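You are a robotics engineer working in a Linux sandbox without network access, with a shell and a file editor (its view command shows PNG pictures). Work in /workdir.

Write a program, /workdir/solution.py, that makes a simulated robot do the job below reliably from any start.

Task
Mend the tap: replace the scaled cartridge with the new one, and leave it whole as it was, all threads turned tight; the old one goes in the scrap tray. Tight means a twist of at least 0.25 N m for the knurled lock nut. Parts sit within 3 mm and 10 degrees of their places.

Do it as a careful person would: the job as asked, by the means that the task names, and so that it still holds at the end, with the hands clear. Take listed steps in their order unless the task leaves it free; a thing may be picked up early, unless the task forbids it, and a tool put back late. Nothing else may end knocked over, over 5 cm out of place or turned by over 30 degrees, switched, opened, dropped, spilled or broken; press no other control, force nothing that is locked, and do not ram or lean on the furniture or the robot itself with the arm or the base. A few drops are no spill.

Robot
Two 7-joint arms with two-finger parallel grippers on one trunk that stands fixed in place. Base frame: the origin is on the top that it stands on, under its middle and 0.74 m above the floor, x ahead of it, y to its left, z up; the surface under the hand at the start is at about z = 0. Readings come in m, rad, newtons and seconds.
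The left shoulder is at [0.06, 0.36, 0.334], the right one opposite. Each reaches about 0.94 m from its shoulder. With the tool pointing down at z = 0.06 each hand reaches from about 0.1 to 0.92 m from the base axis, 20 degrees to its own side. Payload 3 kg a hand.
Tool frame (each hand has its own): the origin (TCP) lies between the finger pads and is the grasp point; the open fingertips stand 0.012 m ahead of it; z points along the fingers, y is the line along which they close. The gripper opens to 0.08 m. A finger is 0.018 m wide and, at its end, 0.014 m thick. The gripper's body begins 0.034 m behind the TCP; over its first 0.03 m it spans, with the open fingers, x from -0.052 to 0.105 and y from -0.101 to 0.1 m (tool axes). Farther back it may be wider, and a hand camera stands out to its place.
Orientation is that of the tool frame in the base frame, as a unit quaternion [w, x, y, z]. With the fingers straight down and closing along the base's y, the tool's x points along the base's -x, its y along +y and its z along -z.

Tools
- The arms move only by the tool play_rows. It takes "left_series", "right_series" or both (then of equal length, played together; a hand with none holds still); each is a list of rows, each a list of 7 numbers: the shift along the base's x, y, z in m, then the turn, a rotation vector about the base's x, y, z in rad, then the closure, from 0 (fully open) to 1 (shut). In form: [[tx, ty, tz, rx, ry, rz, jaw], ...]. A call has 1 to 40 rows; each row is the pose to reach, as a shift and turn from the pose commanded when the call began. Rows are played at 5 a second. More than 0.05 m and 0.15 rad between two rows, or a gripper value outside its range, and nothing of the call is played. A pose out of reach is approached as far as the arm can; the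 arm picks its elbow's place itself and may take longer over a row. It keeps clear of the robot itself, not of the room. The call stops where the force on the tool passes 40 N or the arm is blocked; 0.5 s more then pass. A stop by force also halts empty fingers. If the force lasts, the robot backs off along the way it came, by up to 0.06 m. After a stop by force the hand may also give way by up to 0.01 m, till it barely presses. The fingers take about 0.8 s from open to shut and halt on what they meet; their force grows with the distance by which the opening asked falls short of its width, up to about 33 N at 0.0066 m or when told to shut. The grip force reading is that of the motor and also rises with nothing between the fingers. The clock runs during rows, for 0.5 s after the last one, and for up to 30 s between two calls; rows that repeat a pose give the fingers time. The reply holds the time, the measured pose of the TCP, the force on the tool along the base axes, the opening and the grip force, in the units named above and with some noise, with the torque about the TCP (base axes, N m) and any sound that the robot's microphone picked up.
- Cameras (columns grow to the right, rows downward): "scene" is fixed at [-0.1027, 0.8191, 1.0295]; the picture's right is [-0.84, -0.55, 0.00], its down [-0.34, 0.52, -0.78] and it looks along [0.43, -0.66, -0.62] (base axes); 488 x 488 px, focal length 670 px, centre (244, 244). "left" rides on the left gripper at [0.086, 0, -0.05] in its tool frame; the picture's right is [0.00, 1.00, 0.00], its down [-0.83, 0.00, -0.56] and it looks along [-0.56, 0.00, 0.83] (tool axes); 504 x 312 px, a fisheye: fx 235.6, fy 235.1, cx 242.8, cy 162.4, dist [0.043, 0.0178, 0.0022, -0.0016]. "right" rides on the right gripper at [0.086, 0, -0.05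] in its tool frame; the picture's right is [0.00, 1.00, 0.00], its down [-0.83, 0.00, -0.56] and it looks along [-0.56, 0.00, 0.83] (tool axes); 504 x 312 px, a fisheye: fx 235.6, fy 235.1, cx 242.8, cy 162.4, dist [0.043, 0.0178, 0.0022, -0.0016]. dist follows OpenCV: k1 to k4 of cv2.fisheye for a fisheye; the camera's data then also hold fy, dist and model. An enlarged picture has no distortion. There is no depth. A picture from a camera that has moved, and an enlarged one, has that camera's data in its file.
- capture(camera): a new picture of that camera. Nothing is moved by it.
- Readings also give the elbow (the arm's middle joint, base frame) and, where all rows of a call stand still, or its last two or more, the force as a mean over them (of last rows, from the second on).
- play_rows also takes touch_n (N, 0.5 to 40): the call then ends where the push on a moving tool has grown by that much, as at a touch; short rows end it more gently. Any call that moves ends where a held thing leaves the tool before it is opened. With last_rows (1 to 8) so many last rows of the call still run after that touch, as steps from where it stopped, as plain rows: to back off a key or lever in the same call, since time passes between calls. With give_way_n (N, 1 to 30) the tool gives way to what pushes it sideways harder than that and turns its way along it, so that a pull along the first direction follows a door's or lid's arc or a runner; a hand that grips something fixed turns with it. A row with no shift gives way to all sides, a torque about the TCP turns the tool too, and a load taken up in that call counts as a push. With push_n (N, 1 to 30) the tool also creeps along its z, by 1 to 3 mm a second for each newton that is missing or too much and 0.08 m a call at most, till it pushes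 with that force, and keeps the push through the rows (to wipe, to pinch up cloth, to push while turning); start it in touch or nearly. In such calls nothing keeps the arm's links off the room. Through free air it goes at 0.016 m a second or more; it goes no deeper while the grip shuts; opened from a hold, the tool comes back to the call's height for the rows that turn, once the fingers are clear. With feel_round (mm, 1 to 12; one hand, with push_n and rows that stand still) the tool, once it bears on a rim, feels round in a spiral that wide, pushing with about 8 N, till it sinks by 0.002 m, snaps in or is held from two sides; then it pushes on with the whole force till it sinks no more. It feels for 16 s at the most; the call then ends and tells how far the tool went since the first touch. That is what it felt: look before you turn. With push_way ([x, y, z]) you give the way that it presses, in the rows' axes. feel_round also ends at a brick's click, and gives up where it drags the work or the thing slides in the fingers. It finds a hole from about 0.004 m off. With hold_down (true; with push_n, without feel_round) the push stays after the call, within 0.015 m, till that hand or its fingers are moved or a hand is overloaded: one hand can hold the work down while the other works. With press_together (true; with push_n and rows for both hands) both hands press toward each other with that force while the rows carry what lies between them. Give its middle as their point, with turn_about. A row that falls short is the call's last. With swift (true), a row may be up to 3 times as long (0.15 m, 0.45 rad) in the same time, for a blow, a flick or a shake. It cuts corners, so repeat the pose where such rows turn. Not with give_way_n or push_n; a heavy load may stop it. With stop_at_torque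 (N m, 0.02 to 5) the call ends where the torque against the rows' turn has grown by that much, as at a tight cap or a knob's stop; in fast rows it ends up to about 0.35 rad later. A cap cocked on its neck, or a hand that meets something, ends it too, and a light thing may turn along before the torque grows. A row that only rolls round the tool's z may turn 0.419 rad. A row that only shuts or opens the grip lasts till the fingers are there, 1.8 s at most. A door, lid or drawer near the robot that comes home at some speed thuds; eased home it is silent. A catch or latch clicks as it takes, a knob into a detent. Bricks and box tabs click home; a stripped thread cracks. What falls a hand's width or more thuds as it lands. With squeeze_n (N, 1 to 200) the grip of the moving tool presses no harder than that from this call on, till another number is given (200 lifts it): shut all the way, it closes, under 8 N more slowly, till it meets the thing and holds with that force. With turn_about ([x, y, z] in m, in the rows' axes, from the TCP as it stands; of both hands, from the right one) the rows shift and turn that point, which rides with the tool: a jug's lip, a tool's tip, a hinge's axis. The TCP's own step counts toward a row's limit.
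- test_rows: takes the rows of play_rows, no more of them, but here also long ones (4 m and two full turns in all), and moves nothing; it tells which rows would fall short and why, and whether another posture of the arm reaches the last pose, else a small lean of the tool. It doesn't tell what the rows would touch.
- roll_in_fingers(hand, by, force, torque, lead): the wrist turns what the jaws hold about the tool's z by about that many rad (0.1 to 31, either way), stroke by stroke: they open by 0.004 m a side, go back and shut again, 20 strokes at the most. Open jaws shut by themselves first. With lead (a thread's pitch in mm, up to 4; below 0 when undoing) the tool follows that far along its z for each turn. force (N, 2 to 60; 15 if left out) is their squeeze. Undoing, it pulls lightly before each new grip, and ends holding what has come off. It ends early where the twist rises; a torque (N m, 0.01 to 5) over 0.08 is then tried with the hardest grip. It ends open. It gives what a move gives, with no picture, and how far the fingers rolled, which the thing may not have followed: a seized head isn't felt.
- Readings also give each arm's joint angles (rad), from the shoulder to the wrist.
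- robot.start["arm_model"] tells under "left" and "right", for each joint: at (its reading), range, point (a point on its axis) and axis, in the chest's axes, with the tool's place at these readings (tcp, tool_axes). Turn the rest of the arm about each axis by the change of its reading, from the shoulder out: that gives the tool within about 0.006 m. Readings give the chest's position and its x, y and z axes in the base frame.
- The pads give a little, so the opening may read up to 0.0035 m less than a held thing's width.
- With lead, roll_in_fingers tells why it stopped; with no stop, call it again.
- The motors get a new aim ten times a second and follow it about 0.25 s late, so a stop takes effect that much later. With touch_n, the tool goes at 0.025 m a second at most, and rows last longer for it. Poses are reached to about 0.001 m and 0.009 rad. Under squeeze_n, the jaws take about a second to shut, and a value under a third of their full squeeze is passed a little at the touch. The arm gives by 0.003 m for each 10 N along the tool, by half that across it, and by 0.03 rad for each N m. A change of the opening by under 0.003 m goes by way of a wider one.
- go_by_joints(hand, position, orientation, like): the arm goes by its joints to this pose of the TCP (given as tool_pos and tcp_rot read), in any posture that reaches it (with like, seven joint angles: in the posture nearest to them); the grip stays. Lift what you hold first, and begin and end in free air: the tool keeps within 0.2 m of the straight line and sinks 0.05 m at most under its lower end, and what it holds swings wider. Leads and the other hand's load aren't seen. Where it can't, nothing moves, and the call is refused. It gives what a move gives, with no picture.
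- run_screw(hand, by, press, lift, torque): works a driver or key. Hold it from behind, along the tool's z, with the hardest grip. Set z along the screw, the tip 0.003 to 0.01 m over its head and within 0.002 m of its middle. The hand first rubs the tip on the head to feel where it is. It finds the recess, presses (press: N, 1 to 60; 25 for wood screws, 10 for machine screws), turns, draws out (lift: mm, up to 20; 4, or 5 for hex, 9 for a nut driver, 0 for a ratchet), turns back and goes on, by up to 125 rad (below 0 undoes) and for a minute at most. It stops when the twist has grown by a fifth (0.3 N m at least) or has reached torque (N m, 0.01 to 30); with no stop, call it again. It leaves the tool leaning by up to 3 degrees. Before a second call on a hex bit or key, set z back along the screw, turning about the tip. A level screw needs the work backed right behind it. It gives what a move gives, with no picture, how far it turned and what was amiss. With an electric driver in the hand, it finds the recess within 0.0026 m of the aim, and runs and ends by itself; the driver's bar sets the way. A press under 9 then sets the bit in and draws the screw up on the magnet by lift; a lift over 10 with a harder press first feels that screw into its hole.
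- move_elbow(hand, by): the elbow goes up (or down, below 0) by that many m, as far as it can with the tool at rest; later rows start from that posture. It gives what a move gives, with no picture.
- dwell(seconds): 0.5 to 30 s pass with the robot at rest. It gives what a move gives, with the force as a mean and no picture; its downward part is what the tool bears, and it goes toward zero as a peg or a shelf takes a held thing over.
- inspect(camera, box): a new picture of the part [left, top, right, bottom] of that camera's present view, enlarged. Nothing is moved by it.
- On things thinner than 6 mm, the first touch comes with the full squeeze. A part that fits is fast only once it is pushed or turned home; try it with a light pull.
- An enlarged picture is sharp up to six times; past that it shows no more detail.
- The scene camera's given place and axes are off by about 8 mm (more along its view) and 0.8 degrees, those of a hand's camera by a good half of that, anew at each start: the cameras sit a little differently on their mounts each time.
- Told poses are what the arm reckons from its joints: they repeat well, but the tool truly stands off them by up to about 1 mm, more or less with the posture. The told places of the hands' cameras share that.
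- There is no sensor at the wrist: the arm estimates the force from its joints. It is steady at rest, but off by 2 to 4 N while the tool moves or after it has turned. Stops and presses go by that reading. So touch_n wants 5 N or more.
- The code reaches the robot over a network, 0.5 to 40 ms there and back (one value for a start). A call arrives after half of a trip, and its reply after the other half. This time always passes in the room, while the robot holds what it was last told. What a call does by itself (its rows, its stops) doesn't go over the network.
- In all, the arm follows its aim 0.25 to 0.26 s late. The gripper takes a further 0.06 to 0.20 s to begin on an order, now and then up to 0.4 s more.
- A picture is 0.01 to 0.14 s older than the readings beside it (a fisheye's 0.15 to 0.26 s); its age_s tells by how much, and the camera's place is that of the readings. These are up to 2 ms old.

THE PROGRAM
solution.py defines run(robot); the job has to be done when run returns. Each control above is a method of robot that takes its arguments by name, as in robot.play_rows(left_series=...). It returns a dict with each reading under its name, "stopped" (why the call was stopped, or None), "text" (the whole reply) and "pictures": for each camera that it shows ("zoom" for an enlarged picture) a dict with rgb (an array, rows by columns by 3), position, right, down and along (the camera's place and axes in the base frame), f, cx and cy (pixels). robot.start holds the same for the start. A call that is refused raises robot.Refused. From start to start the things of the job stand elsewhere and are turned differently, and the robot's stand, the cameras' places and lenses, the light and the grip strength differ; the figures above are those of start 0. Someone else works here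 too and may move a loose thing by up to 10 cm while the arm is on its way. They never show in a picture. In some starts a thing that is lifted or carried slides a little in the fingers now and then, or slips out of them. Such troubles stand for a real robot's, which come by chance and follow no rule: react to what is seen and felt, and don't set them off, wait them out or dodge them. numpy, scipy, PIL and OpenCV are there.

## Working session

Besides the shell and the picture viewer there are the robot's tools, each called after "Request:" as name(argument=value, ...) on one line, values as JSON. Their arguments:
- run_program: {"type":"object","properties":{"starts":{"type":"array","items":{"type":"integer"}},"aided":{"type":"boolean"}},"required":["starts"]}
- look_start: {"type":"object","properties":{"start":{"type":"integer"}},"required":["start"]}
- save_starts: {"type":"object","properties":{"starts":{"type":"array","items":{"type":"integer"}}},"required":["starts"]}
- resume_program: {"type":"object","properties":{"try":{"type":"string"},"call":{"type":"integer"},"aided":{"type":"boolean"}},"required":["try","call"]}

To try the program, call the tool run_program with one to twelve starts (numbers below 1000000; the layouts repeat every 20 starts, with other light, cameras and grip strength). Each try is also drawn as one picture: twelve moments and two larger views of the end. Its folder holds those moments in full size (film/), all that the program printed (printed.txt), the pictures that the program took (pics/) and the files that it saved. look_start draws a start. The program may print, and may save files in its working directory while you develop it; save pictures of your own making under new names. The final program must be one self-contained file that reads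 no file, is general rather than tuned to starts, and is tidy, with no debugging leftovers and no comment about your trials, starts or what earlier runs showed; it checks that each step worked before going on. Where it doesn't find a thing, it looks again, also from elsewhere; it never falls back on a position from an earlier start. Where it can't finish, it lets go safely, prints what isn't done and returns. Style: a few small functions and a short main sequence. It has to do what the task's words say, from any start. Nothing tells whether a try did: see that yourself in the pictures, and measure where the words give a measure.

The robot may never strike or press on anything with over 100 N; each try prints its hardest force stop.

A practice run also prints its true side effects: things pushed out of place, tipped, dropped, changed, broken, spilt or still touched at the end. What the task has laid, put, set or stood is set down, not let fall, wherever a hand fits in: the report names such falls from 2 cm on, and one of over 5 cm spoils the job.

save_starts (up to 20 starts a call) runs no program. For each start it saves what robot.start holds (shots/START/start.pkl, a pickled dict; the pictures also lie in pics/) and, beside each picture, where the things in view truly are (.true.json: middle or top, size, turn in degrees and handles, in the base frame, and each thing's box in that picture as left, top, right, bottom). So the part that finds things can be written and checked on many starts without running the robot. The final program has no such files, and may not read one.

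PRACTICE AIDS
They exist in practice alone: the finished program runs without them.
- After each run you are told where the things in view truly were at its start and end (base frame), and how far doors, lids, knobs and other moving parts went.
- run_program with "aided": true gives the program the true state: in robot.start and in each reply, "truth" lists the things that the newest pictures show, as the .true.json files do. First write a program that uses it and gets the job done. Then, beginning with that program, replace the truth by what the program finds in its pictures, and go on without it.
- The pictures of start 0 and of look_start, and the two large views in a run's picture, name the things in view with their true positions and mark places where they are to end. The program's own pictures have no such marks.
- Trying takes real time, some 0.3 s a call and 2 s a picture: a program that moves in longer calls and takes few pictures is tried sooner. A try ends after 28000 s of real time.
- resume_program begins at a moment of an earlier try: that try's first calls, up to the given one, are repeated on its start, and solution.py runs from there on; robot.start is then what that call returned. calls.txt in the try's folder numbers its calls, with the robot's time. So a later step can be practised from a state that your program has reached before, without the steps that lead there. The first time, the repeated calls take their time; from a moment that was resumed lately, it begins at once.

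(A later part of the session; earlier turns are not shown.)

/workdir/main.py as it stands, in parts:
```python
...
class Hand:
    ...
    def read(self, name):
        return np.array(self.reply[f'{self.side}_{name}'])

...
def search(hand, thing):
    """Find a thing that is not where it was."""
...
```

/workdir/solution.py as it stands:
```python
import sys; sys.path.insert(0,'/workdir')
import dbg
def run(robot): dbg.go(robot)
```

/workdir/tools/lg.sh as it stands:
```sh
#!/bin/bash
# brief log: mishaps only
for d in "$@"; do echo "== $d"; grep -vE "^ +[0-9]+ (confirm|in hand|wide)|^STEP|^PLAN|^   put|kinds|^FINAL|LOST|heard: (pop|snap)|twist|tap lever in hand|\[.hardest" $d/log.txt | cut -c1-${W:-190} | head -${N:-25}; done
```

```bash
cd /workdir; cat > tools/ok.py <<'E'
"ok.py run: judge logged runs by their FINAL line"
import sys,glob,re
for f in sorted(glob.glob(f'/workdir/runs/{sys.argv[1]}*/log.txt')):
    t=open(f).read();F=eval(re.search(r'^FINAL (.*)',t,re.M)[1]);bad=[]
    for n,z in {'new cartridge':.102,'thrust ring':.102,'knurled lock nut':.093,'heat limit ring':.114,'dome cover':.1,'stem adapter':.132,'tap lever':.14,'scaled cartridge':.041}.items():
        if n not in F or abs(F[n][0][2]-z)>.0015 or F[n][2]>7: bad.append((n,F.get(n)))
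    print(f[14:-8],'ok' if not bad and 'Stopped:' not in t and 'Traceback' not in t else bad or 'STOPPED',re.findall(r'twist .*, ([-0-9.]+), ',t),end='; ')
E
python tools/ok.py 045; echo; python tools/ok.py 046; echo; W=150 N=40 tools/lg.sh runs/046_* | grep -v "^CAL\|^TIME\|would fall short\|~~" | sed -E 's/ +/ /g'
```

```text
045_start108 ok ['-14.0', '-14.0']; 045_start109 ok ['-9.0', '-13.0']; 045_start110 ok ['-3.0', '-13.0']; 045_start111 ok ['-10.0', '-11.0']; 045_start112 ok ['-1.0', '-6.0']; 045_start113 ok ['2.0', '-9.0']; 045_start114 ok ['-2.0', '-9.0']; 045_start115 ok ['-3.0', '-5.0']; 045_start116 ok ['-9.0', '-11.0']; 
046_start117 ok ['-9.0', '-9.0']; 046_start118 ok ['-3.0', '-10.0']; 046_start119 ok ['-10.0', '-12.0']; 046_start120 ok ['-10.0', '-11.0', '-11.0', '-13.0']; 046_start121 ok ['-10.0', '-12.0']; 046_start122 ok ['-25.0', '-32.0', '-38.0', '-38.0', '-38.0', '-39.0', '-39.0', '-39.0', '-39.0', '-41.0']; 046_start123 ok ['-1.0', '-3.0']; 046_start124 ok ['-14.0', '-12.0']; 046_start125 ok ['-11.0', '-9.0']; 046_start126 ok ['-33.0', '-33.0', '-34.0']; 
== runs/046_start117
== runs/046_start118
tap lever: it is no longer in the fingers
 !! 116 ['heard: thud', 'stopped in row 12 (right hand): the held thing left the tool; the commanded pose is now the measured one']
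stem adapter: stopped in row 12 (right hand): the held thing left the tool; the commanded pose is now the measured one
 ** 421 606.7 thrust ring MOVED [0.32, -0.14, 0.004] -90.0 -> [0.317, -0.2, 0.004] -96.0 tilt 0
 ** 422 607.4 thrust ring MOVED [0.317, -0.2, 0.004] -96.0 -> [0.317, -0.209, 0.004] -96.0 tilt 0
thrust ring: the fingers did not close on it
== runs/046_start119
thrust ring: it is not where it was
 ** 416 555.0 thrust ring MOVED [0.301, 0.284, 0.004] -90.0 -> [0.223, 0.305, 0.004] -89.0 tilt 0
== runs/046_start120
 !! 492 ['stopped: the force on the tool passed its limit at 40 N (the readings are from after the stop); the commanded pose is now the measured one
== runs/046_start121
== runs/046_start122
 !! 496 ['stopped: the force on the tool passed its limit at 40 N (the readings are from after the stop); the commanded pose is now the measured one
 !! 501 ['stopped: the force on the tool passed its limit at 40 N (the readings are from after the stop); the commanded pose is now the measured one
 !! 506 ['fingers rolled: 3.002', 'strokes: 2']
 !! 513 ['stopped: the force on the tool passed its limit at 40 N (the readings are from after the stop); the commanded pose is now the measured one
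 !! 520 ['stopped: the force on the tool passed its limit at 40 N (the readings are from after the stop); the commanded pose is now the measured one
 !! 527 ['stopped: the force on the tool passed its limit at 40 N (the readings are from after the stop); the commanded pose is now the measured one
knurled lock nut: it did not get tight
 !! 573 ['stopped: the force on the tool passed its limit at 40 N (the readings are from after the stop); the commanded pose is now the measured one
 !! 682 ['the left tool went since the first touch: [-0.0009, 0.0009, -0.0163]', 'stopped in row 5 (left hand): it sank and bears again, or is held 
== runs/046_start123
 !! 140 ['heard: thud', 'stopped in row 11 (right hand): the held thing left the tool; the commanded pose is now the measured one']
dome cover: stopped in row 11 (right hand): the held thing left the tool; the commanded pose is now the measured one
== runs/046_start124
== runs/046_start125
== runs/046_start126
knurled lock nut: it is not where it was
 ** 428 573.8 knurled lock nut MOVED [0.501, -0.2, 0.017] -90.0 -> [0.465, -0.13, 0.017] -87.0 tilt 0
 !! 524 ['fingers rolled: 3.002', 'strokes: 4']
```

```bash
cd /workdir && wc -l src/*.py && cat tools/final.sh tools/dev.sh
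```

```text
## after 025: polar paths, clutter steep beyond .31 from tap, top-hat dots, rub_out + is_possible (false examine scores <=.23, true >=.28), search/likely_places/spot, park/deliver
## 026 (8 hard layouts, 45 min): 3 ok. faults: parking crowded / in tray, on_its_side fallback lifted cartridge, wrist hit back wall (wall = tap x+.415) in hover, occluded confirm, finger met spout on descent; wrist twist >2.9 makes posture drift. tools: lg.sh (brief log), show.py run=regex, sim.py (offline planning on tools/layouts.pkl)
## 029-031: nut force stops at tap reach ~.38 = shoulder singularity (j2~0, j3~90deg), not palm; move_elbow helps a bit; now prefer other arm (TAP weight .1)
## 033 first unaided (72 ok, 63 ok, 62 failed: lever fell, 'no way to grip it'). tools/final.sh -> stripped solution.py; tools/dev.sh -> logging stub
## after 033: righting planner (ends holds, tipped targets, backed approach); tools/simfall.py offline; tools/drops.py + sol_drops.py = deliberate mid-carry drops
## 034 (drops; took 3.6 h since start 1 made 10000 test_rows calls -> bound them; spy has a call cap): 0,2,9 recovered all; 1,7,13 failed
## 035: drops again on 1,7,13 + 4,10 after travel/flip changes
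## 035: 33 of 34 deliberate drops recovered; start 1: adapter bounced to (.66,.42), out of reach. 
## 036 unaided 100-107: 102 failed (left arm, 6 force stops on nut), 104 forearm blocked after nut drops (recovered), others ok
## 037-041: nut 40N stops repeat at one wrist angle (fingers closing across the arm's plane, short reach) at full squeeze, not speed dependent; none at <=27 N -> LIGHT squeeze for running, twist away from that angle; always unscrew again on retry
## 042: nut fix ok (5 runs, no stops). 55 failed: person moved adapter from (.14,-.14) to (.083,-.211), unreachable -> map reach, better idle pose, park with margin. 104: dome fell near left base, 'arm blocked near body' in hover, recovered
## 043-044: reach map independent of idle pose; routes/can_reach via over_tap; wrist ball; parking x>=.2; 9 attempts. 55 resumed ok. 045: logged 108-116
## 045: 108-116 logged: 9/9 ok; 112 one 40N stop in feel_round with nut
  204 src/a_model.py
  180 src/b_vision.py
  121 src/c_hand.py
  201 src/d_plan.py
  191 src/e_find.py
  272 src/f_job.py
 1169 total
#!/bin/bash
cd /workdir; cat src/*.py > main.py; grep -v '#dbg$' main.py > solution.py; python -m pyflakes solution.py 2>/dev/null; python -c "import ast;ast.parse(open('solution.py').read())"; wc -l solution.py
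#!/bin/bash
cd /workdir; cat src/*.py > main.py; printf "import sys; sys.path.insert(0,'/workdir')\nimport dbg\ndef run(robot): dbg.go(robot)\n" > solution.py
```

```bash
cd /workdir && cat src/a_model.py src/b_vision.py src/c_hand.py
```

```text
"""Replace the cartridge of a basin tap: strip the tap, swap the cartridge, build the tap up again.

Poses are 4 x 4 matrices in the base frame, in metres. A thing's own frame has its origin under
its foot, z up its axis and -x toward its spout, handle or lug. Shapes are given in millimetres.
"""
from contextlib import suppress
from dataclasses import dataclass

import cv2
import numpy as np
from scipy import ndimage
from scipy.optimize import least_squares
from scipy.spatial import cKDTree
from scipy.spatial.transform import Rotation

MM = 0.001
X, Y, Z = np.eye(3)
inv, norm = np.linalg.inv, np.linalg.norm


class Failed(Exception):
    """A step did not work."""


# ---------------------------------------------------------------------------------- geometry

def frame(place=(0, 0, 0), yaw=0.0, pitch=0.0, roll=0.0):
    pose = np.eye(4)
    if yaw or pitch or roll:
        pose[:3, :3] = Rotation.from_euler('ZYX', [yaw, pitch, roll]).as_matrix()
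    pose[:3, 3] = place
    return pose


def moved(pose, points):
    return np.asarray(points) @ pose[:3, :3].T + pose[:3, 3]


def raised(pose, height):
    return frame(height * Z) @ pose


def no_lower(pose, height):
    return raised(pose, max(height - pose[2, 3], 0))


def backed(pose, distance):
    return pose @ frame(distance * Z)


def count_like(pose, others):
    return sum(norm((pose - other) * (1, 1, 1, 10)) < 0.4 for other in others)


def wrap(angle, period=2 * np.pi):
    return (angle + period / 2) % period - period / 2


def yaw_of(pose):
    return np.arctan2(pose[..., 1, 0], pose[..., 0, 0])


def tilt_of(pose):
    return np.arccos(np.clip(pose[..., 2, 2], -1, 1))


def grid(*axes):
    return np.stack(np.meshgrid(*axes, indexing='ij'), -1).reshape(-1, len(axes))


class Solid:
    """An upright body of one colour with a profile of (radius, height) from foot to top.

    It is round, or, if `longer` is given, a block whose half length exceeds its half width by that much.
    edges: points on its edges, each with its direction and the normals of the faces that meet there.
    """

    def __init__(self, colour, *profile, at=(0, 0), longer=None):
        self.colour, self.round = colour, longer is None
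        profile, centre, extra = np.array(profile) * MM, np.r_[at, 0] * MM, (longer or 0) * MM * X
        self.radius = profile[:, 0].max()
        self.foot, self.top = centre + profile[profile[:, 0] == self.radius][[0, -1], 1:] * Z
        self.axis = np.linspace(self.foot, self.top, 2 + min(12, int(norm(self.top - self.foot) / (2 * MM))))[1:-1]
        index = np.arange(32)
        turn = index * np.pi / 16 if self.round else index // 8 * np.pi / 2
        out = np.c_[np.cos(turn), np.sin(turn), 0 * turn]
        along = np.cross(Z, out)
        rim = out if self.round else out + along * (index[:, None] % 8 - 3.5) / 4
        faces = [dz * out - dr * Z for dr, dz in [(1, 0), *np.diff(profile, axis=0), (-1, 0)]]
        edges = [np.stack([centre + (r + extra) * rim + z * Z, along, *faces[i:i + 2]], 1)
                 for i, (r, z) in enumerate(profile)]
        edges += [[(p + (n + d) * (self.radius + extra), Z, n, d) for n, d in zip(out[::8], along[::8])]
                  for p in self.axis if not self.round]
        self.edges = np.float32(np.concatenate(edges).transpose(1, 2, 0)).copy()
        self.skin = np.vstack([self.edges[0].T, *(p + (self.radius + extra) * rim for p in self.axis[1::3])])

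    def outline(self, eyes):
        """For each eye: edge points, their directions, and which of them face it. Points are columns here."""
        points, directions, *normals = self.edges
        yield points, directions, np.any([eyes @ normal > (points * normal).sum(0) for normal in normals], 0)
        if self.round:
            x, y, _ = (eyes - self.foot).T
            ratio = self.radius / np.maximum(np.hypot(x, y), self.radius)
            turns = np.arctan2(y, x) + np.outer((-1, 1), np.arccos(ratio))
            flanks = self.radius * np.dstack([np.cos(turns), np.sin(turns), 0 * turns])[..., None] + self.axis.T
            yield np.float32(np.dstack(flanks)), np.float32(Z[:, None]), ratio[:, None] < 1

    def hides(self, points, eyes):
        """Whether this cylinder stands between these points (columns) and each eye."""
        x, y, z = np.moveaxis(points - np.float32(self.foot[:, None]), -2, 0)
        dx, dy, dz = np.moveaxis(eyes[..., None] - points + 1e-9, -2, 0)
        one, other = -z / dz, (float(self.top[2] - self.foot[2]) - z) / dz
        enter, leave = np.maximum(np.minimum(one, other), 0), np.maximum(one, other)
        nearest = np.clip(-(x * dx + y * dy) / (dx * dx + dy * dy), enter, leave)
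        return (leave > 1e-3) & ((x + nearest * dx) ** 2 + (y + nearest * dy) ** 2 < (0.98 * self.radius) ** 2)


@dataclass
class Hold:
    """Where a part is gripped, in mm: how high on its axis, with the TCP how far back, and how wide it is there."""
    height: float
    back: float
    width: float
    on: str = 'round'       # the fingers bear on something 'round', on two 'flats' or on the two 'ends'

    @property
    def opening(self):
        return min(self.width + 14, 80) * MM


@dataclass(eq=False)
class Thing:
    name: str
    solids: list
    holds: list = ()
    seat: float = 0.0       # height of its foot in the finished tap
    alike: int = 1          # at how many turns round its axis it looks the same (0: at all)
    pose: np.ndarray = None
    seen: bool = False      # whether it was seen at that pose

    def __post_init__(self):
        self.tried = []     # the hand's poses in which gripping it has failed
        self.skin = np.vstack([solid.skin for solid in self.solids])
        self.boxes = np.array([(solid.skin.min(0), solid.skin.max(0)) for solid in self.solids])
        self.box = np.array([self.skin.min(0), self.skin.max(0)])
        self.middle = self.box.mean(0)
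        self.radius = norm(self.skin - self.middle, axis=1).max()

    def middles(self, poses):
        return poses[..., :3, :3] @ self.middle + poses[..., :3, 3]

    def flipped(self, pose):
        return pose @ frame(2 * self.middle * Z, roll=np.pi)

    @property
    def place(self):
        return self.middles(self.pose)


def cartridge(name, body, neck, stem):
    solids = [Solid(body, (13.7, 0), (14.9, 1.2), (14.9, 31.7)),
              Solid(neck, (3, 16), (3, 30), at=(-16.3, 0), longer=-1.5),
              Solid(neck, (10, 32), (10, 53.7), (9, 54.8)),
              Solid(stem, (3.85, 55), (3.85, 72.6), longer=0)]
    holds = [Hold(65, 3.5, 7.5, 'flats'), Hold(47, 5, 20), Hold(69, 8, 7.5, 'flats'), Hold(8, 7, 29.5), Hold(36.3, 4, 72.4, 'ends')]
    return Thing(name, solids, holds, 0.066)


OLD = cartridge('scaled cartridge', 'brown', 'brown', 'brown')
NEW = cartridge('new cartridge', 'blue', 'grey', 'brass')
WASHER = Thing('thrust ring', [Solid('grey', (11.4, 0), (14.9, 0), (14.9, 7.7), (10.4, 8))],
               [Hold(4, 9.5, 29.2), Hold(4, 14, 7.8, 'ends')], 0.098, 0)
NUT = Thing('knurled lock nut', [Solid('brass', (19, 0), (21, 0), (22, 1), (22, 31.8), (21, 32.8), (10.9, 32.9))],
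            [Hold(26, 5, 43.3), Hold(10, 5, 43.3), Hold(16.5, 21, 32.7, 'ends')], 0.077, 0)
RING = Thing('heat limit ring', [Solid('red', (11.4, 0), (15.4, 0), (15.4, 8.4), (10.4, 8.9))],
             [Hold(4.5, 9.2, 30.3), Hold(4.5, 14, 8.7, 'ends')], 0.110, 0)
DOME = Thing('dome cover', [Solid('grey', (23, 0), (25.4, 0), (25.4, 43), (23.6, 48.8), (12.4, 51.4))],
             [Hold(33, 3, 50.6), Hold(14, 4, 50.6), Hold(25.5, 22, 51, 'ends')], 0.074, 0)
ADAPTER = Thing('stem adapter', [Solid('black', (5.5, 0), (7.35, 0), (7.35, 21.4), (4.3, 21.8), longer=0)],
                [Hold(14, 5, 14.4, 'flats'), Hold(14, 8, 14.4, 'flats'), Hold(11, 7, 21.6, 'ends')], 0.121, 4)
LEVER = Thing('tap lever', [Solid('grey', (20, 0), (20, 22.4), (18, 24.4)), Solid('grey', (8.3, 0), longer=0),
                            Solid('grey', (8.7, 18.5), (8.7, 22), at=(-45.5, 0), longer=17.8),
                            Solid('red', (2.3, 24.6), at=(-8, 5)), Solid('blue', (2.3, 24.6), at=(-8, -5))],
              [Hold(11, 3.5, 39.8), Hold(6, 5, 39.8), Hold(12.2, 17, 24.2, 'ends')], 0.1284)
TRAY = Thing('scrap tray', [Solid('red', (49, 0), (50, 29.5), (47.5, 29.5), longer=15)], alike=2)
TAP = Thing('tap', [Solid('blue', (7, 12), at=(96, -21), longer=2), Solid('red', (7, 12), at=(96, 21), longer=2),
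                    Solid('grey', (45, 0), (45, 16), longer=-5), Solid('grey', (25.4, 16), (25.4, 74)),
                    *(Solid('grey', (10, 4), at=(0, y), longer=1) for y in (-54, 54)),
                    *(Solid(None, (7, 14), at=(66, y), longer=18) for y in (-15, 15)),
                    Solid(None, (18, 88)), Solid(None, (10, 52), at=(-65, 0), longer=30), Solid(None, (9, 33), at=(-95, 0))])
SPOUT = moved(frame((-0.025, 0, 0.047), 0, -1.46), Solid(None, *((11.3, z) for z in range(0, 81, 5))).skin)
TAP.skin = np.vstack([TAP.skin, SPOUT])
ROOM = Thing('robot and clutter',
             [Solid(None, (52, 0), (52, 60), at=(15, 0)), Solid(None, (27, 85), (27, 107), longer=46),
              *(Solid(None, (18, z), (18, z + 150)) for z in (107, 257, 407)),
              *(Solid(None, (r, z), (r, z + 240), at=(60, y)) for r, z in ((100, 0), (140, 250)) for y in (-360, 360))],
             pose=frame())
STACK = [WASHER, NUT, RING, DOME, ADAPTER, LEVER]       # what sits on the cartridge, from the bottom up
REVERSIBLE = [WASHER, RING, ADAPTER, TRAY]              # what has the same edges either way up
PARTS = [OLD, NEW, *STACK]
THINGS = [ROOM, TAP, TRAY, *PARTS]
DOTS = np.array([[-9, 5, 152.6], [-9, -5, 152.6]]) * MM  # the lever's red and blue dot, in the tap's frame
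TRAY_FLOOR = 4 * MM
THREAD_PITCH, THREAD_TURNS = 1.5 * MM, 3


# ------------------------------------------------------------------------------------ vision

BINS = 12
SLIDE = (1, 1, 0, 0, 0, 1)      # which of x, y, z and the turns about them a fit may change
UPRIGHT = (1, 1, 1, 0, 0, 1)
ANYHOW = (1, 1, 1, 1, 1, 1)
STANDING = Rotation.from_euler('Z', grid(range(0, 360, 5)), degrees=True).as_matrix()
FALLEN = Rotation.from_euler('ZYZ', grid(range(0, 360, 10), (90, 90, 180), range(0, 360, 45)), degrees=True).as_matrix()
random = np.random.default_rng(0)
TUMBLED = Rotation.random(3000, random).as_matrix()


class View:
    """A picture with its camera's pose, its colour masks and its edges, sorted by direction."""

    def __init__(self, picture, pose, white, distance):
        self.pose, self.f, self.scale = pose, float(picture['f']), picture['f'] / distance
        self.centre = np.array([picture['cx'], picture['cy']]) - 0.5
        self.rgb = cv2.GaussianBlur(np.float32(picture['rgb'] / white), (0, 0), np.clip(self.scale * 0.3 * MM, 0.7, 1.5))
        r, g, b = (self.rgb + 0.02).transpose(2, 0, 1)
        grey = (r < 1.25 * b) & (b < 1.25 * r)
        self.masks = dict(red=(r > 1.4 * g) & (r * b > g * g), brass=(g > 1.3 * b) & (r > g), blue=b > 1.3 * r,
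                          brown=(r > 1.2 * b) & (r < 1.6 * g), grey=grey, black=grey & (g < 1))
        dx, dy = (cv2.Sobel(1000 * np.log(self.rgb + 0.3), -1, *order) for order in ((1, 0), (0, 1)))
        slope = dx + 1j * dy
        slope = np.take_along_axis(slope, abs(slope).argmax(2)[..., None], 2)
        noise = np.percentile(abs(slope), 30) + 2
        ridge = cv2.Canny(np.int16(dx), np.int16(dy), 2.5 * noise, 5 * noise, L2gradient=True) > 0
        strength = abs(slope[ridge]) / (abs(slope[ridge]) + 5 * noise)
        off = wrap(np.angle(1j * slope[ridge]) - np.arange(BINS) * np.pi / BINS, np.pi)
        self.edges, self.maps = np.zeros((*ridge.shape, BINS), np.uint8), {}
        self.edges[ridge] = 100 * strength * np.clip(1.4 - abs(off) / 0.35, 0, 1)

    def pixels(self, points):
        seen = moved(inv(self.pose), points)
        return self.centre + self.f * seen[..., :2] / seen[..., 2:]

    def rub_out(self, thing):
        """Remove the edges that the blocks of this thing account for."""
        for solid in (solid for solid in thing.solids if not solid.round):
            points, directions = solid.edges[:2].transpose(0, 2, 1)
            half = directions * np.ptp(points, axis=0) / 14
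            for ends in self.pixels(moved(thing.pose, np.stack([points - half, points + half], 1))):
                off = wrap(np.arctan2(*(ends[1] - ends[0])[::-1]) - np.arange(BINS) * np.pi / BINS, np.pi)
                stroke = cv2.line(np.zeros(self.rgb.shape[:2]), *ends.astype(int), 1, int(3 * MM * self.scale) + 1)
                self.edges[stroke > 0] *= abs(off) > 0.6

    def edges_on(self, colour):
        return self.edges * cv2.dilate(np.uint8(self.masks[colour]), np.ones((7, 7)))[..., None]

    def evidence(self, colour, tolerance, points, directions):
        """How strong (up to 1) an edge runs this way near each point on something of this colour, less what chance gives."""
        size = 2 * round(tolerance * self.scale / 2) + 1
        stride = 1 + size // 5
        if (colour, size) not in self.maps:
            near = cv2.dilate(self.edges_on(colour), np.ones((max(size, 3),) * 2), borderType=cv2.BORDER_REPLICATE)
            near = np.int8((cv2.blur(near, (size + 2,) * 2) - cv2.blur(near, (8 * size + 1,) * 2) // 2)[::stride, ::stride])
            near[[0, -1]] = near[:, [0, -1]] = 0
            self.maps[colour, size] = near
        pixels = [(float(centre) + self.f * point) / stride for centre, point in zip(self.centre, points)]
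        return at_pixels(self.maps[colour, size], *pixels, np.int16(directions * (BINS / np.pi) + BINS + 0.5) % BINS) / 100


def at_pixels(image, columns, rows, *rest):
    rows, columns = (np.clip(index + 0.5, 0, size - 1).astype(int) for index, size in zip((rows, columns), image.shape))
    return image[rows, columns, *rest]


def match(thing, poses, views, tolerance):
    """For each pose: the mean strength of the pictures' edges along the thing's visible edges."""
    if len(poses) > 200:
        return np.concatenate([match(thing, some, views, tolerance) for some in np.array_split(poses, 2)])
    total, count = np.zeros(len(poses)), np.full(len(poses), 10.0 * len(views))
    for view in views:
        turn, shift = np.dsplit(np.float32(inv(view.pose)[:3] @ poses), [3])
        eyes = -(turn * shift).sum(1)
        for solid in (solid for solid in thing.solids if solid.colour):
            for points, directions, visible in solid.outline(eyes):
                for other in thing.solids:
                    if other is not solid and other.round and len(other.axis):
                        visible = visible & ~other.hides(points, eyes)
                (x, y, z), (dx, dy, dz) = (turn @ points + shift).swapaxes(0, 1), (turn @ directions).swapaxes(0, 1)
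                dx, dy = dx - x / z * dz, dy - y / z * dz
                weight = visible * np.minimum(1, 2 * np.sqrt(dx * dx + dy * dy))
                total += np.vecdot(weight, view.evidence(solid.colour, tolerance, (x / z, y / z), np.arctan2(dy, dx)))
                count += weight.sum(1)
    return total / count


def fit(thing, guesses, views, free, tolerance=4 * MM):
    """Climb from the best guesses, in ever smaller random steps, to the pose that matches best; with its score."""
    poses, finest = np.reshape(guesses, (-1, 4, 4)), max(0.25 * MM, 1 / views[0].scale)
    if not len(poses):
        return frame(), 0.0
    scores = match(thing, poses, views, tolerance)
    poses = np.resize(poses[np.argsort(-scores)], (min(40, max(8, len(poses))), 4, 4))
    for step, keep in zip(np.geomspace(tolerance, finest / 3, 16), np.geomspace(len(poses), 2, 16)):
        jolts = random.normal(0, step / 2, (len(poses), 10 * sum(free), 6)) * free
        jolts[:, 0] = 0
        tries = poses.repeat(jolts.shape[1], 0)
        shifts, turns = jolts.reshape(-1, 2, 3).transpose(1, 0, 2)
        if not thing.alike:
            turns = turns - tries[:, :3, 2] * np.vecdot(turns, tries[:, :3, 2])[:, None]
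        middles = thing.middles(tries)
        tries[:, :3, :3] = Rotation.from_rotvec(turns * 1.5 / thing.radius).as_matrix() @ tries[:, :3, :3]
        tries[:, :3, 3] = middles + shifts - tries[:, :3, :3] @ thing.middle
        level = finest * 2 ** np.ceil(np.log2(max(step / finest, 1)) - 0.3)
        scores = match(thing, tries, views, level).reshape(len(poses), -1)
        best = tries.reshape(len(poses), -1, 4, 4)[np.arange(len(poses)), scores.argmax(1)]
        poses = best[np.argsort(-scores.max(1))[:round(keep)]]
    return poses[0], scores.max()


def guesses(thing, views, centre, span, turns, supports=None):
    """Poses with these turns that put the thing's first solid where the views show edges of its colour.

    They rest on the table or, if points of other things are given as supports, on or against those.
    """
    solid, anchor, size = thing.solids[0], thing.boxes[0].mean(0), norm(np.ptp(thing.boxes[0], axis=0))
    across = np.arange(-span, span, 4 * MM)
    heights = anchor[2:] if supports is None else np.arange(0.008, 0.18, 5 * MM)
    places = grid(centre[0] + across, centre[1] + across, heights)
    chance = np.ones(len(places))
    for view in views:
        window = int(size * view.scale)
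        edges = cv2.blur(np.float32(view.edges_on(solid.colour).max(2) > 50), (window, window)) * window / 2
        edges[[0, -1]] = edges[:, [0, -1]] = 0
        chance *= np.clip(at_pixels(edges, *view.pixels(places).T), 1e-3, 1) ** 3
    places = places[random.choice(len(places), 200000, p=chance / chance.sum())]
    which = random.integers(len(turns), size=len(places))
    depth = -(turns[:, 2] @ (thing.skin - anchor).T).min(1)[which]
    if supports is None:
        places[:, 2] = depth
    else:
        borne = (places[:, 2] > depth - 3 * MM) & (cKDTree(supports).query(places, distance_upper_bound=size)[0] < size / 2)
        places, which = places[borne], which[borne]
    poses = np.tile(np.eye(4), (min(len(places), 12000), 1, 1))
    poses[:, :3, :3] = turns[which[:len(poses)]]
    poses[:, :3, 3] = places[:len(poses)] - poses[:, :3, :3] @ anchor
    return poses


def find_dots(view, expected):
    """Pixels of the lever's red and blue dot, which may be pale with glare."""
    red, blue = view.pixels(expected)
    r, g, b = view.rgb.transpose(2, 0, 1)
    radius, tints, offsets = 2.6 * MM * view.scale, (r - g, b - r), np.outer((0.5, -0.5), red - blue)
    spots = [cv2.GaussianBlur(ndimage.white_tophat(tint, int(2.5 * radius)), (0, 0), radius / 2) for tint in tints]
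    pairs = np.min([ndimage.shift(spot, -offset[::-1], order=0) for spot, offset in zip(spots, offsets)], 0)
    pixels = grid(*map(np.arange, r.shape))[:, ::-1]
    near = norm(pixels - (red + blue) / 2, axis=1) < 0.025 * view.scale
    dots = pixels[np.argmax(pairs.ravel() * near)] + offsets
    for dot, tint in 2 * list(zip(dots, map(np.ravel, tints))):
        away = norm(pixels - dot, axis=1) / radius
        inside, around = np.median(tint[away < 0.4]), np.median(tint[(away > 1.3) & (away < 1.7)])
        share = np.clip(((tint - around) / (inside - around + 1e-9) - 0.3) / 0.4, 1e-9, 1)
        dot[:] = np.average(pixels, 0, share * (away < 1.6))
    return dots


def find_clutter(views):
    """Points on the large things at the back of the table, and on all that was not seen to be bare.

    Right behind the tap they are taken to slope away, as the leaflet does; elsewhere to stand steep.
    """
    xs, ys, zs = np.arange(0, 0.95, 0.01), np.arange(-0.7, 0.7, 0.01), np.arange(0, 0.28, 0.018)
    cells = grid(xs, ys, [0]).reshape(len(xs), len(ys), 3)
    covered = np.ones(cells.shape[:2], bool)
    for view in views:
        r, g, b = cv2.blur(view.rgb, (5, 5)).transpose(2, 0, 1)
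        smooth = ~ndimage.binary_dilation(view.edges.max(2) > 52, iterations=3)
        regions, _ = ndimage.label(smooth & (r < 1.05 * b) & (b < 1.15 * r) & (g > 0.5))
        regions[[0, -1]] = regions[:, [0, -1]] = 0
        covered &= at_pixels(regions, *view.pixels(cells).T).T != np.bincount(regions[regions > 0]).argmax()
    large = ndimage.binary_dilation(ndimage.grey_opening(covered, 17), iterations=5, mask=covered) & (xs[:, None] > 0.25)
    layers = ndimage.maximum_filter(large.cumsum(0), (1, 9)) + len(zs) * (norm(cells - TAP.place, axis=2) > 0.31)
    filled = np.arange(len(zs)) < (large * layers)[..., None]
    return grid(xs, ys, zs)[np.ravel(filled & ~ndimage.binary_erosion(filled))]


# -------------------------------------------------------------------------------------- hand

# A hand's pose is that of its TCP, unturned when the fingers point down and the camera is toward -x.
TOOL = frame(pitch=np.pi)
CAMERA = frame((-0.086, 0, 0.05), np.pi / 2, 0, np.pi - 0.5973)
STRAIGHT_DOWN = 0.6             # the pitch at which the camera looks straight down
SWING = 2.6                     # how far the wrist turns to either side of its middle
SHUT, OPEN = 0.0, 0.08
LIGHT, FIRM = 20, 200           # limits to the squeeze, in newtons
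BODY = MM * np.array([[(-22, -101, 34), (22, 101, 105)], [(-106, -15, 48), (-22, 15, 90)],
                      [(22, -18, 47), (52, 18, 82)], [(-50, -50, 105), (50, 50, 260)]])
WRIST, WRIST_ROOM = 0.26 * Z, 0.11  # a ball round the wrist's joints, to be kept off all that isn't the robot
FINGER = MM * np.array([[(-9, 0, -12), (9, 16, 10)], [(-11, 0, 10), (11, 28, 34)]])


class Hand:
    def __init__(self, robot, side):
        self.robot, self.side, self.reply, self.at_rest = robot, side, robot.start, None
        self.sign = 1 if side == 'left' else -1
        self.shoulder = np.array([0.06, 0.36 * self.sign])
        self.lens = robot.start['pictures'][side]
        self.camera, self.white, self.opening = CAMERA, None, OPEN
        self.load = self.hold = self.grasp = None   # what it holds, where, and its pose in that part's frame

    def read(self, name):
        return np.array(self.reply[f'{self.side}_{name}'])

    @property
    def pose(self):
        tool = frame(self.read('tool_pos'))
        tool[:3, :3] = Rotation.from_quat(self.read('tcp_rot'), scalar_first=True).as_matrix()
        return tool @ TOOL

    def reach(self, place):
        return norm(place[..., :2] - self.shoulder, axis=-1)

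    def stretch(self, poses):
        """How far the wrist is from the shoulder."""
        flange = poses[..., :3, 3] + 0.207 * poses[..., :3, 2] - (*self.shoulder, 0.334)
        return np.hypot(np.vecdot(flange, poses[..., :3, 2]), norm(np.cross(flange, poses[..., :3, 2]), axis=-1) - 0.088)

    def bearing(self, pose):
        return np.arctan2(pose[..., 1, 3] - self.shoulder[1], pose[..., 0, 3] - self.shoulder[0])

    def middle_yaw(self, pose):
        """The yaw at which the wrist stands in the middle of its range."""
        return self.bearing(pose) - self.sign * np.pi / 4

    def coordinates(self, pose):
        yaw, pitch, roll = Rotation.from_matrix(pose[:3, :3]).as_euler('ZYX')
        middle = self.middle_yaw(pose)
        return np.array([self.reach(pose[:3, 3]), self.bearing(pose), pose[2, 3], middle + wrap(yaw - middle), pitch, roll])

    def path(self, poses, step, turn):
        """Closely spaced poses that lead through these, in arcs round the shoulder."""
        points = [self.coordinates(poses[0])]
        for goal in map(self.coordinates, poses[1:]):
            way = goal - points[-1]
            way[1] *= max(goal[0], points[-1][0])
            count = int(max(norm(way[:3]) / step, abs(way[3:]).sum() / turn))
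            points += list(np.linspace(points[-1], goal, count + 2)[1:])
        return [frame((*self.shoulder + reach * np.array([np.cos(bearing), np.sin(bearing)]), z), *angles)
                for reach, bearing, z, *angles in points]

    def rows(self, path):
        rows = [np.zeros(7)]
        for pose in path[1:]:
            turn = Rotation.from_matrix(pose[:3, :3] @ path[0][:3, :3].T).as_rotvec()
            other_way = turn * (1 - 2 * np.pi / max(norm(turn), 1e-9))
            turn = other_way if norm(turn - rows[-1][3:6]) > np.pi else turn
            rows.append(np.r_[(pose - path[0])[:3, 3], turn, 1 - self.opening / OPEN])
        return {f'{self.side}_series': np.array(rows[1:]).tolist()}

    def play(self, path, **options):
        """Whether the whole path was played."""
        for first in range(0, len(path) - 1, 40):
            self.reply = self.robot.play_rows(**self.rows(path[first:first + 41]), **options)
            if self.reply['stopped']:
                return False
        return True

    def go(self, *goals, step=0.04, turn=0.13, **options):
        return self.play(self.path([self.pose, *goals], step, turn), **options)

    def can_reach(self, *goals):
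        return 'short' not in self.robot.test_rows(**self.rows(self.path([self.pose, *goals], 0.5, 1.0)))['text']

    def go_exactly(self, goal):
        for _ in range(3):
            if norm((goal - self.pose)[:3, 3]) > 0.25 * MM:
                self.go(goal, step=0.01)
        if norm((goal - self.pose)[:3, 3]) > 2.5 * MM:
            raise Failed('the hand did not get to its place')

    def grip(self, opening, squeeze=FIRM):
        self.opening = min(opening, OPEN)
        self.play([self.pose] * 2, squeeze_n=squeeze)

    def spans(self, hold):
        return abs(self.read('width') - hold.width * MM) < 2 * MM

    def rest(self):
        if self.reply is not self.at_rest:
            self.reply = self.at_rest = self.robot.dwell(seconds=0.5)

    def look(self, point, radius):
        """An enlarged view of what lies within radius of the point, once the arm has settled."""
        self.rest()
        pose, lens = self.pose @ self.camera, self.lens
        seen = moved(inv(pose), point)
        matrix = np.array([[lens['f'], 0, lens['cx']], [0, lens['fy'], lens['cy']], [0, 0, 1]])
        pixel = cv2.fisheye.distortPoints(seen[None, None, :2] / seen[2], matrix, np.array(lens['dist'])).ravel()
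        size = np.array(lens['rgb'].shape[1::-1])
        half = int(np.clip(lens['f'] * np.arctan(radius / norm(seen)), size[0] / 12, size[1] / 2))
        pixel = np.clip(pixel, half, size - half).astype(int)
        picture = self.robot.inspect(camera=self.side, box=np.r_[pixel - half, pixel + half].tolist())['pictures']['zoom']
        if self.white is None:
            self.white = np.median(picture['rgb'], (0, 1))
        return View(picture, pose, self.white, seen[2])
```

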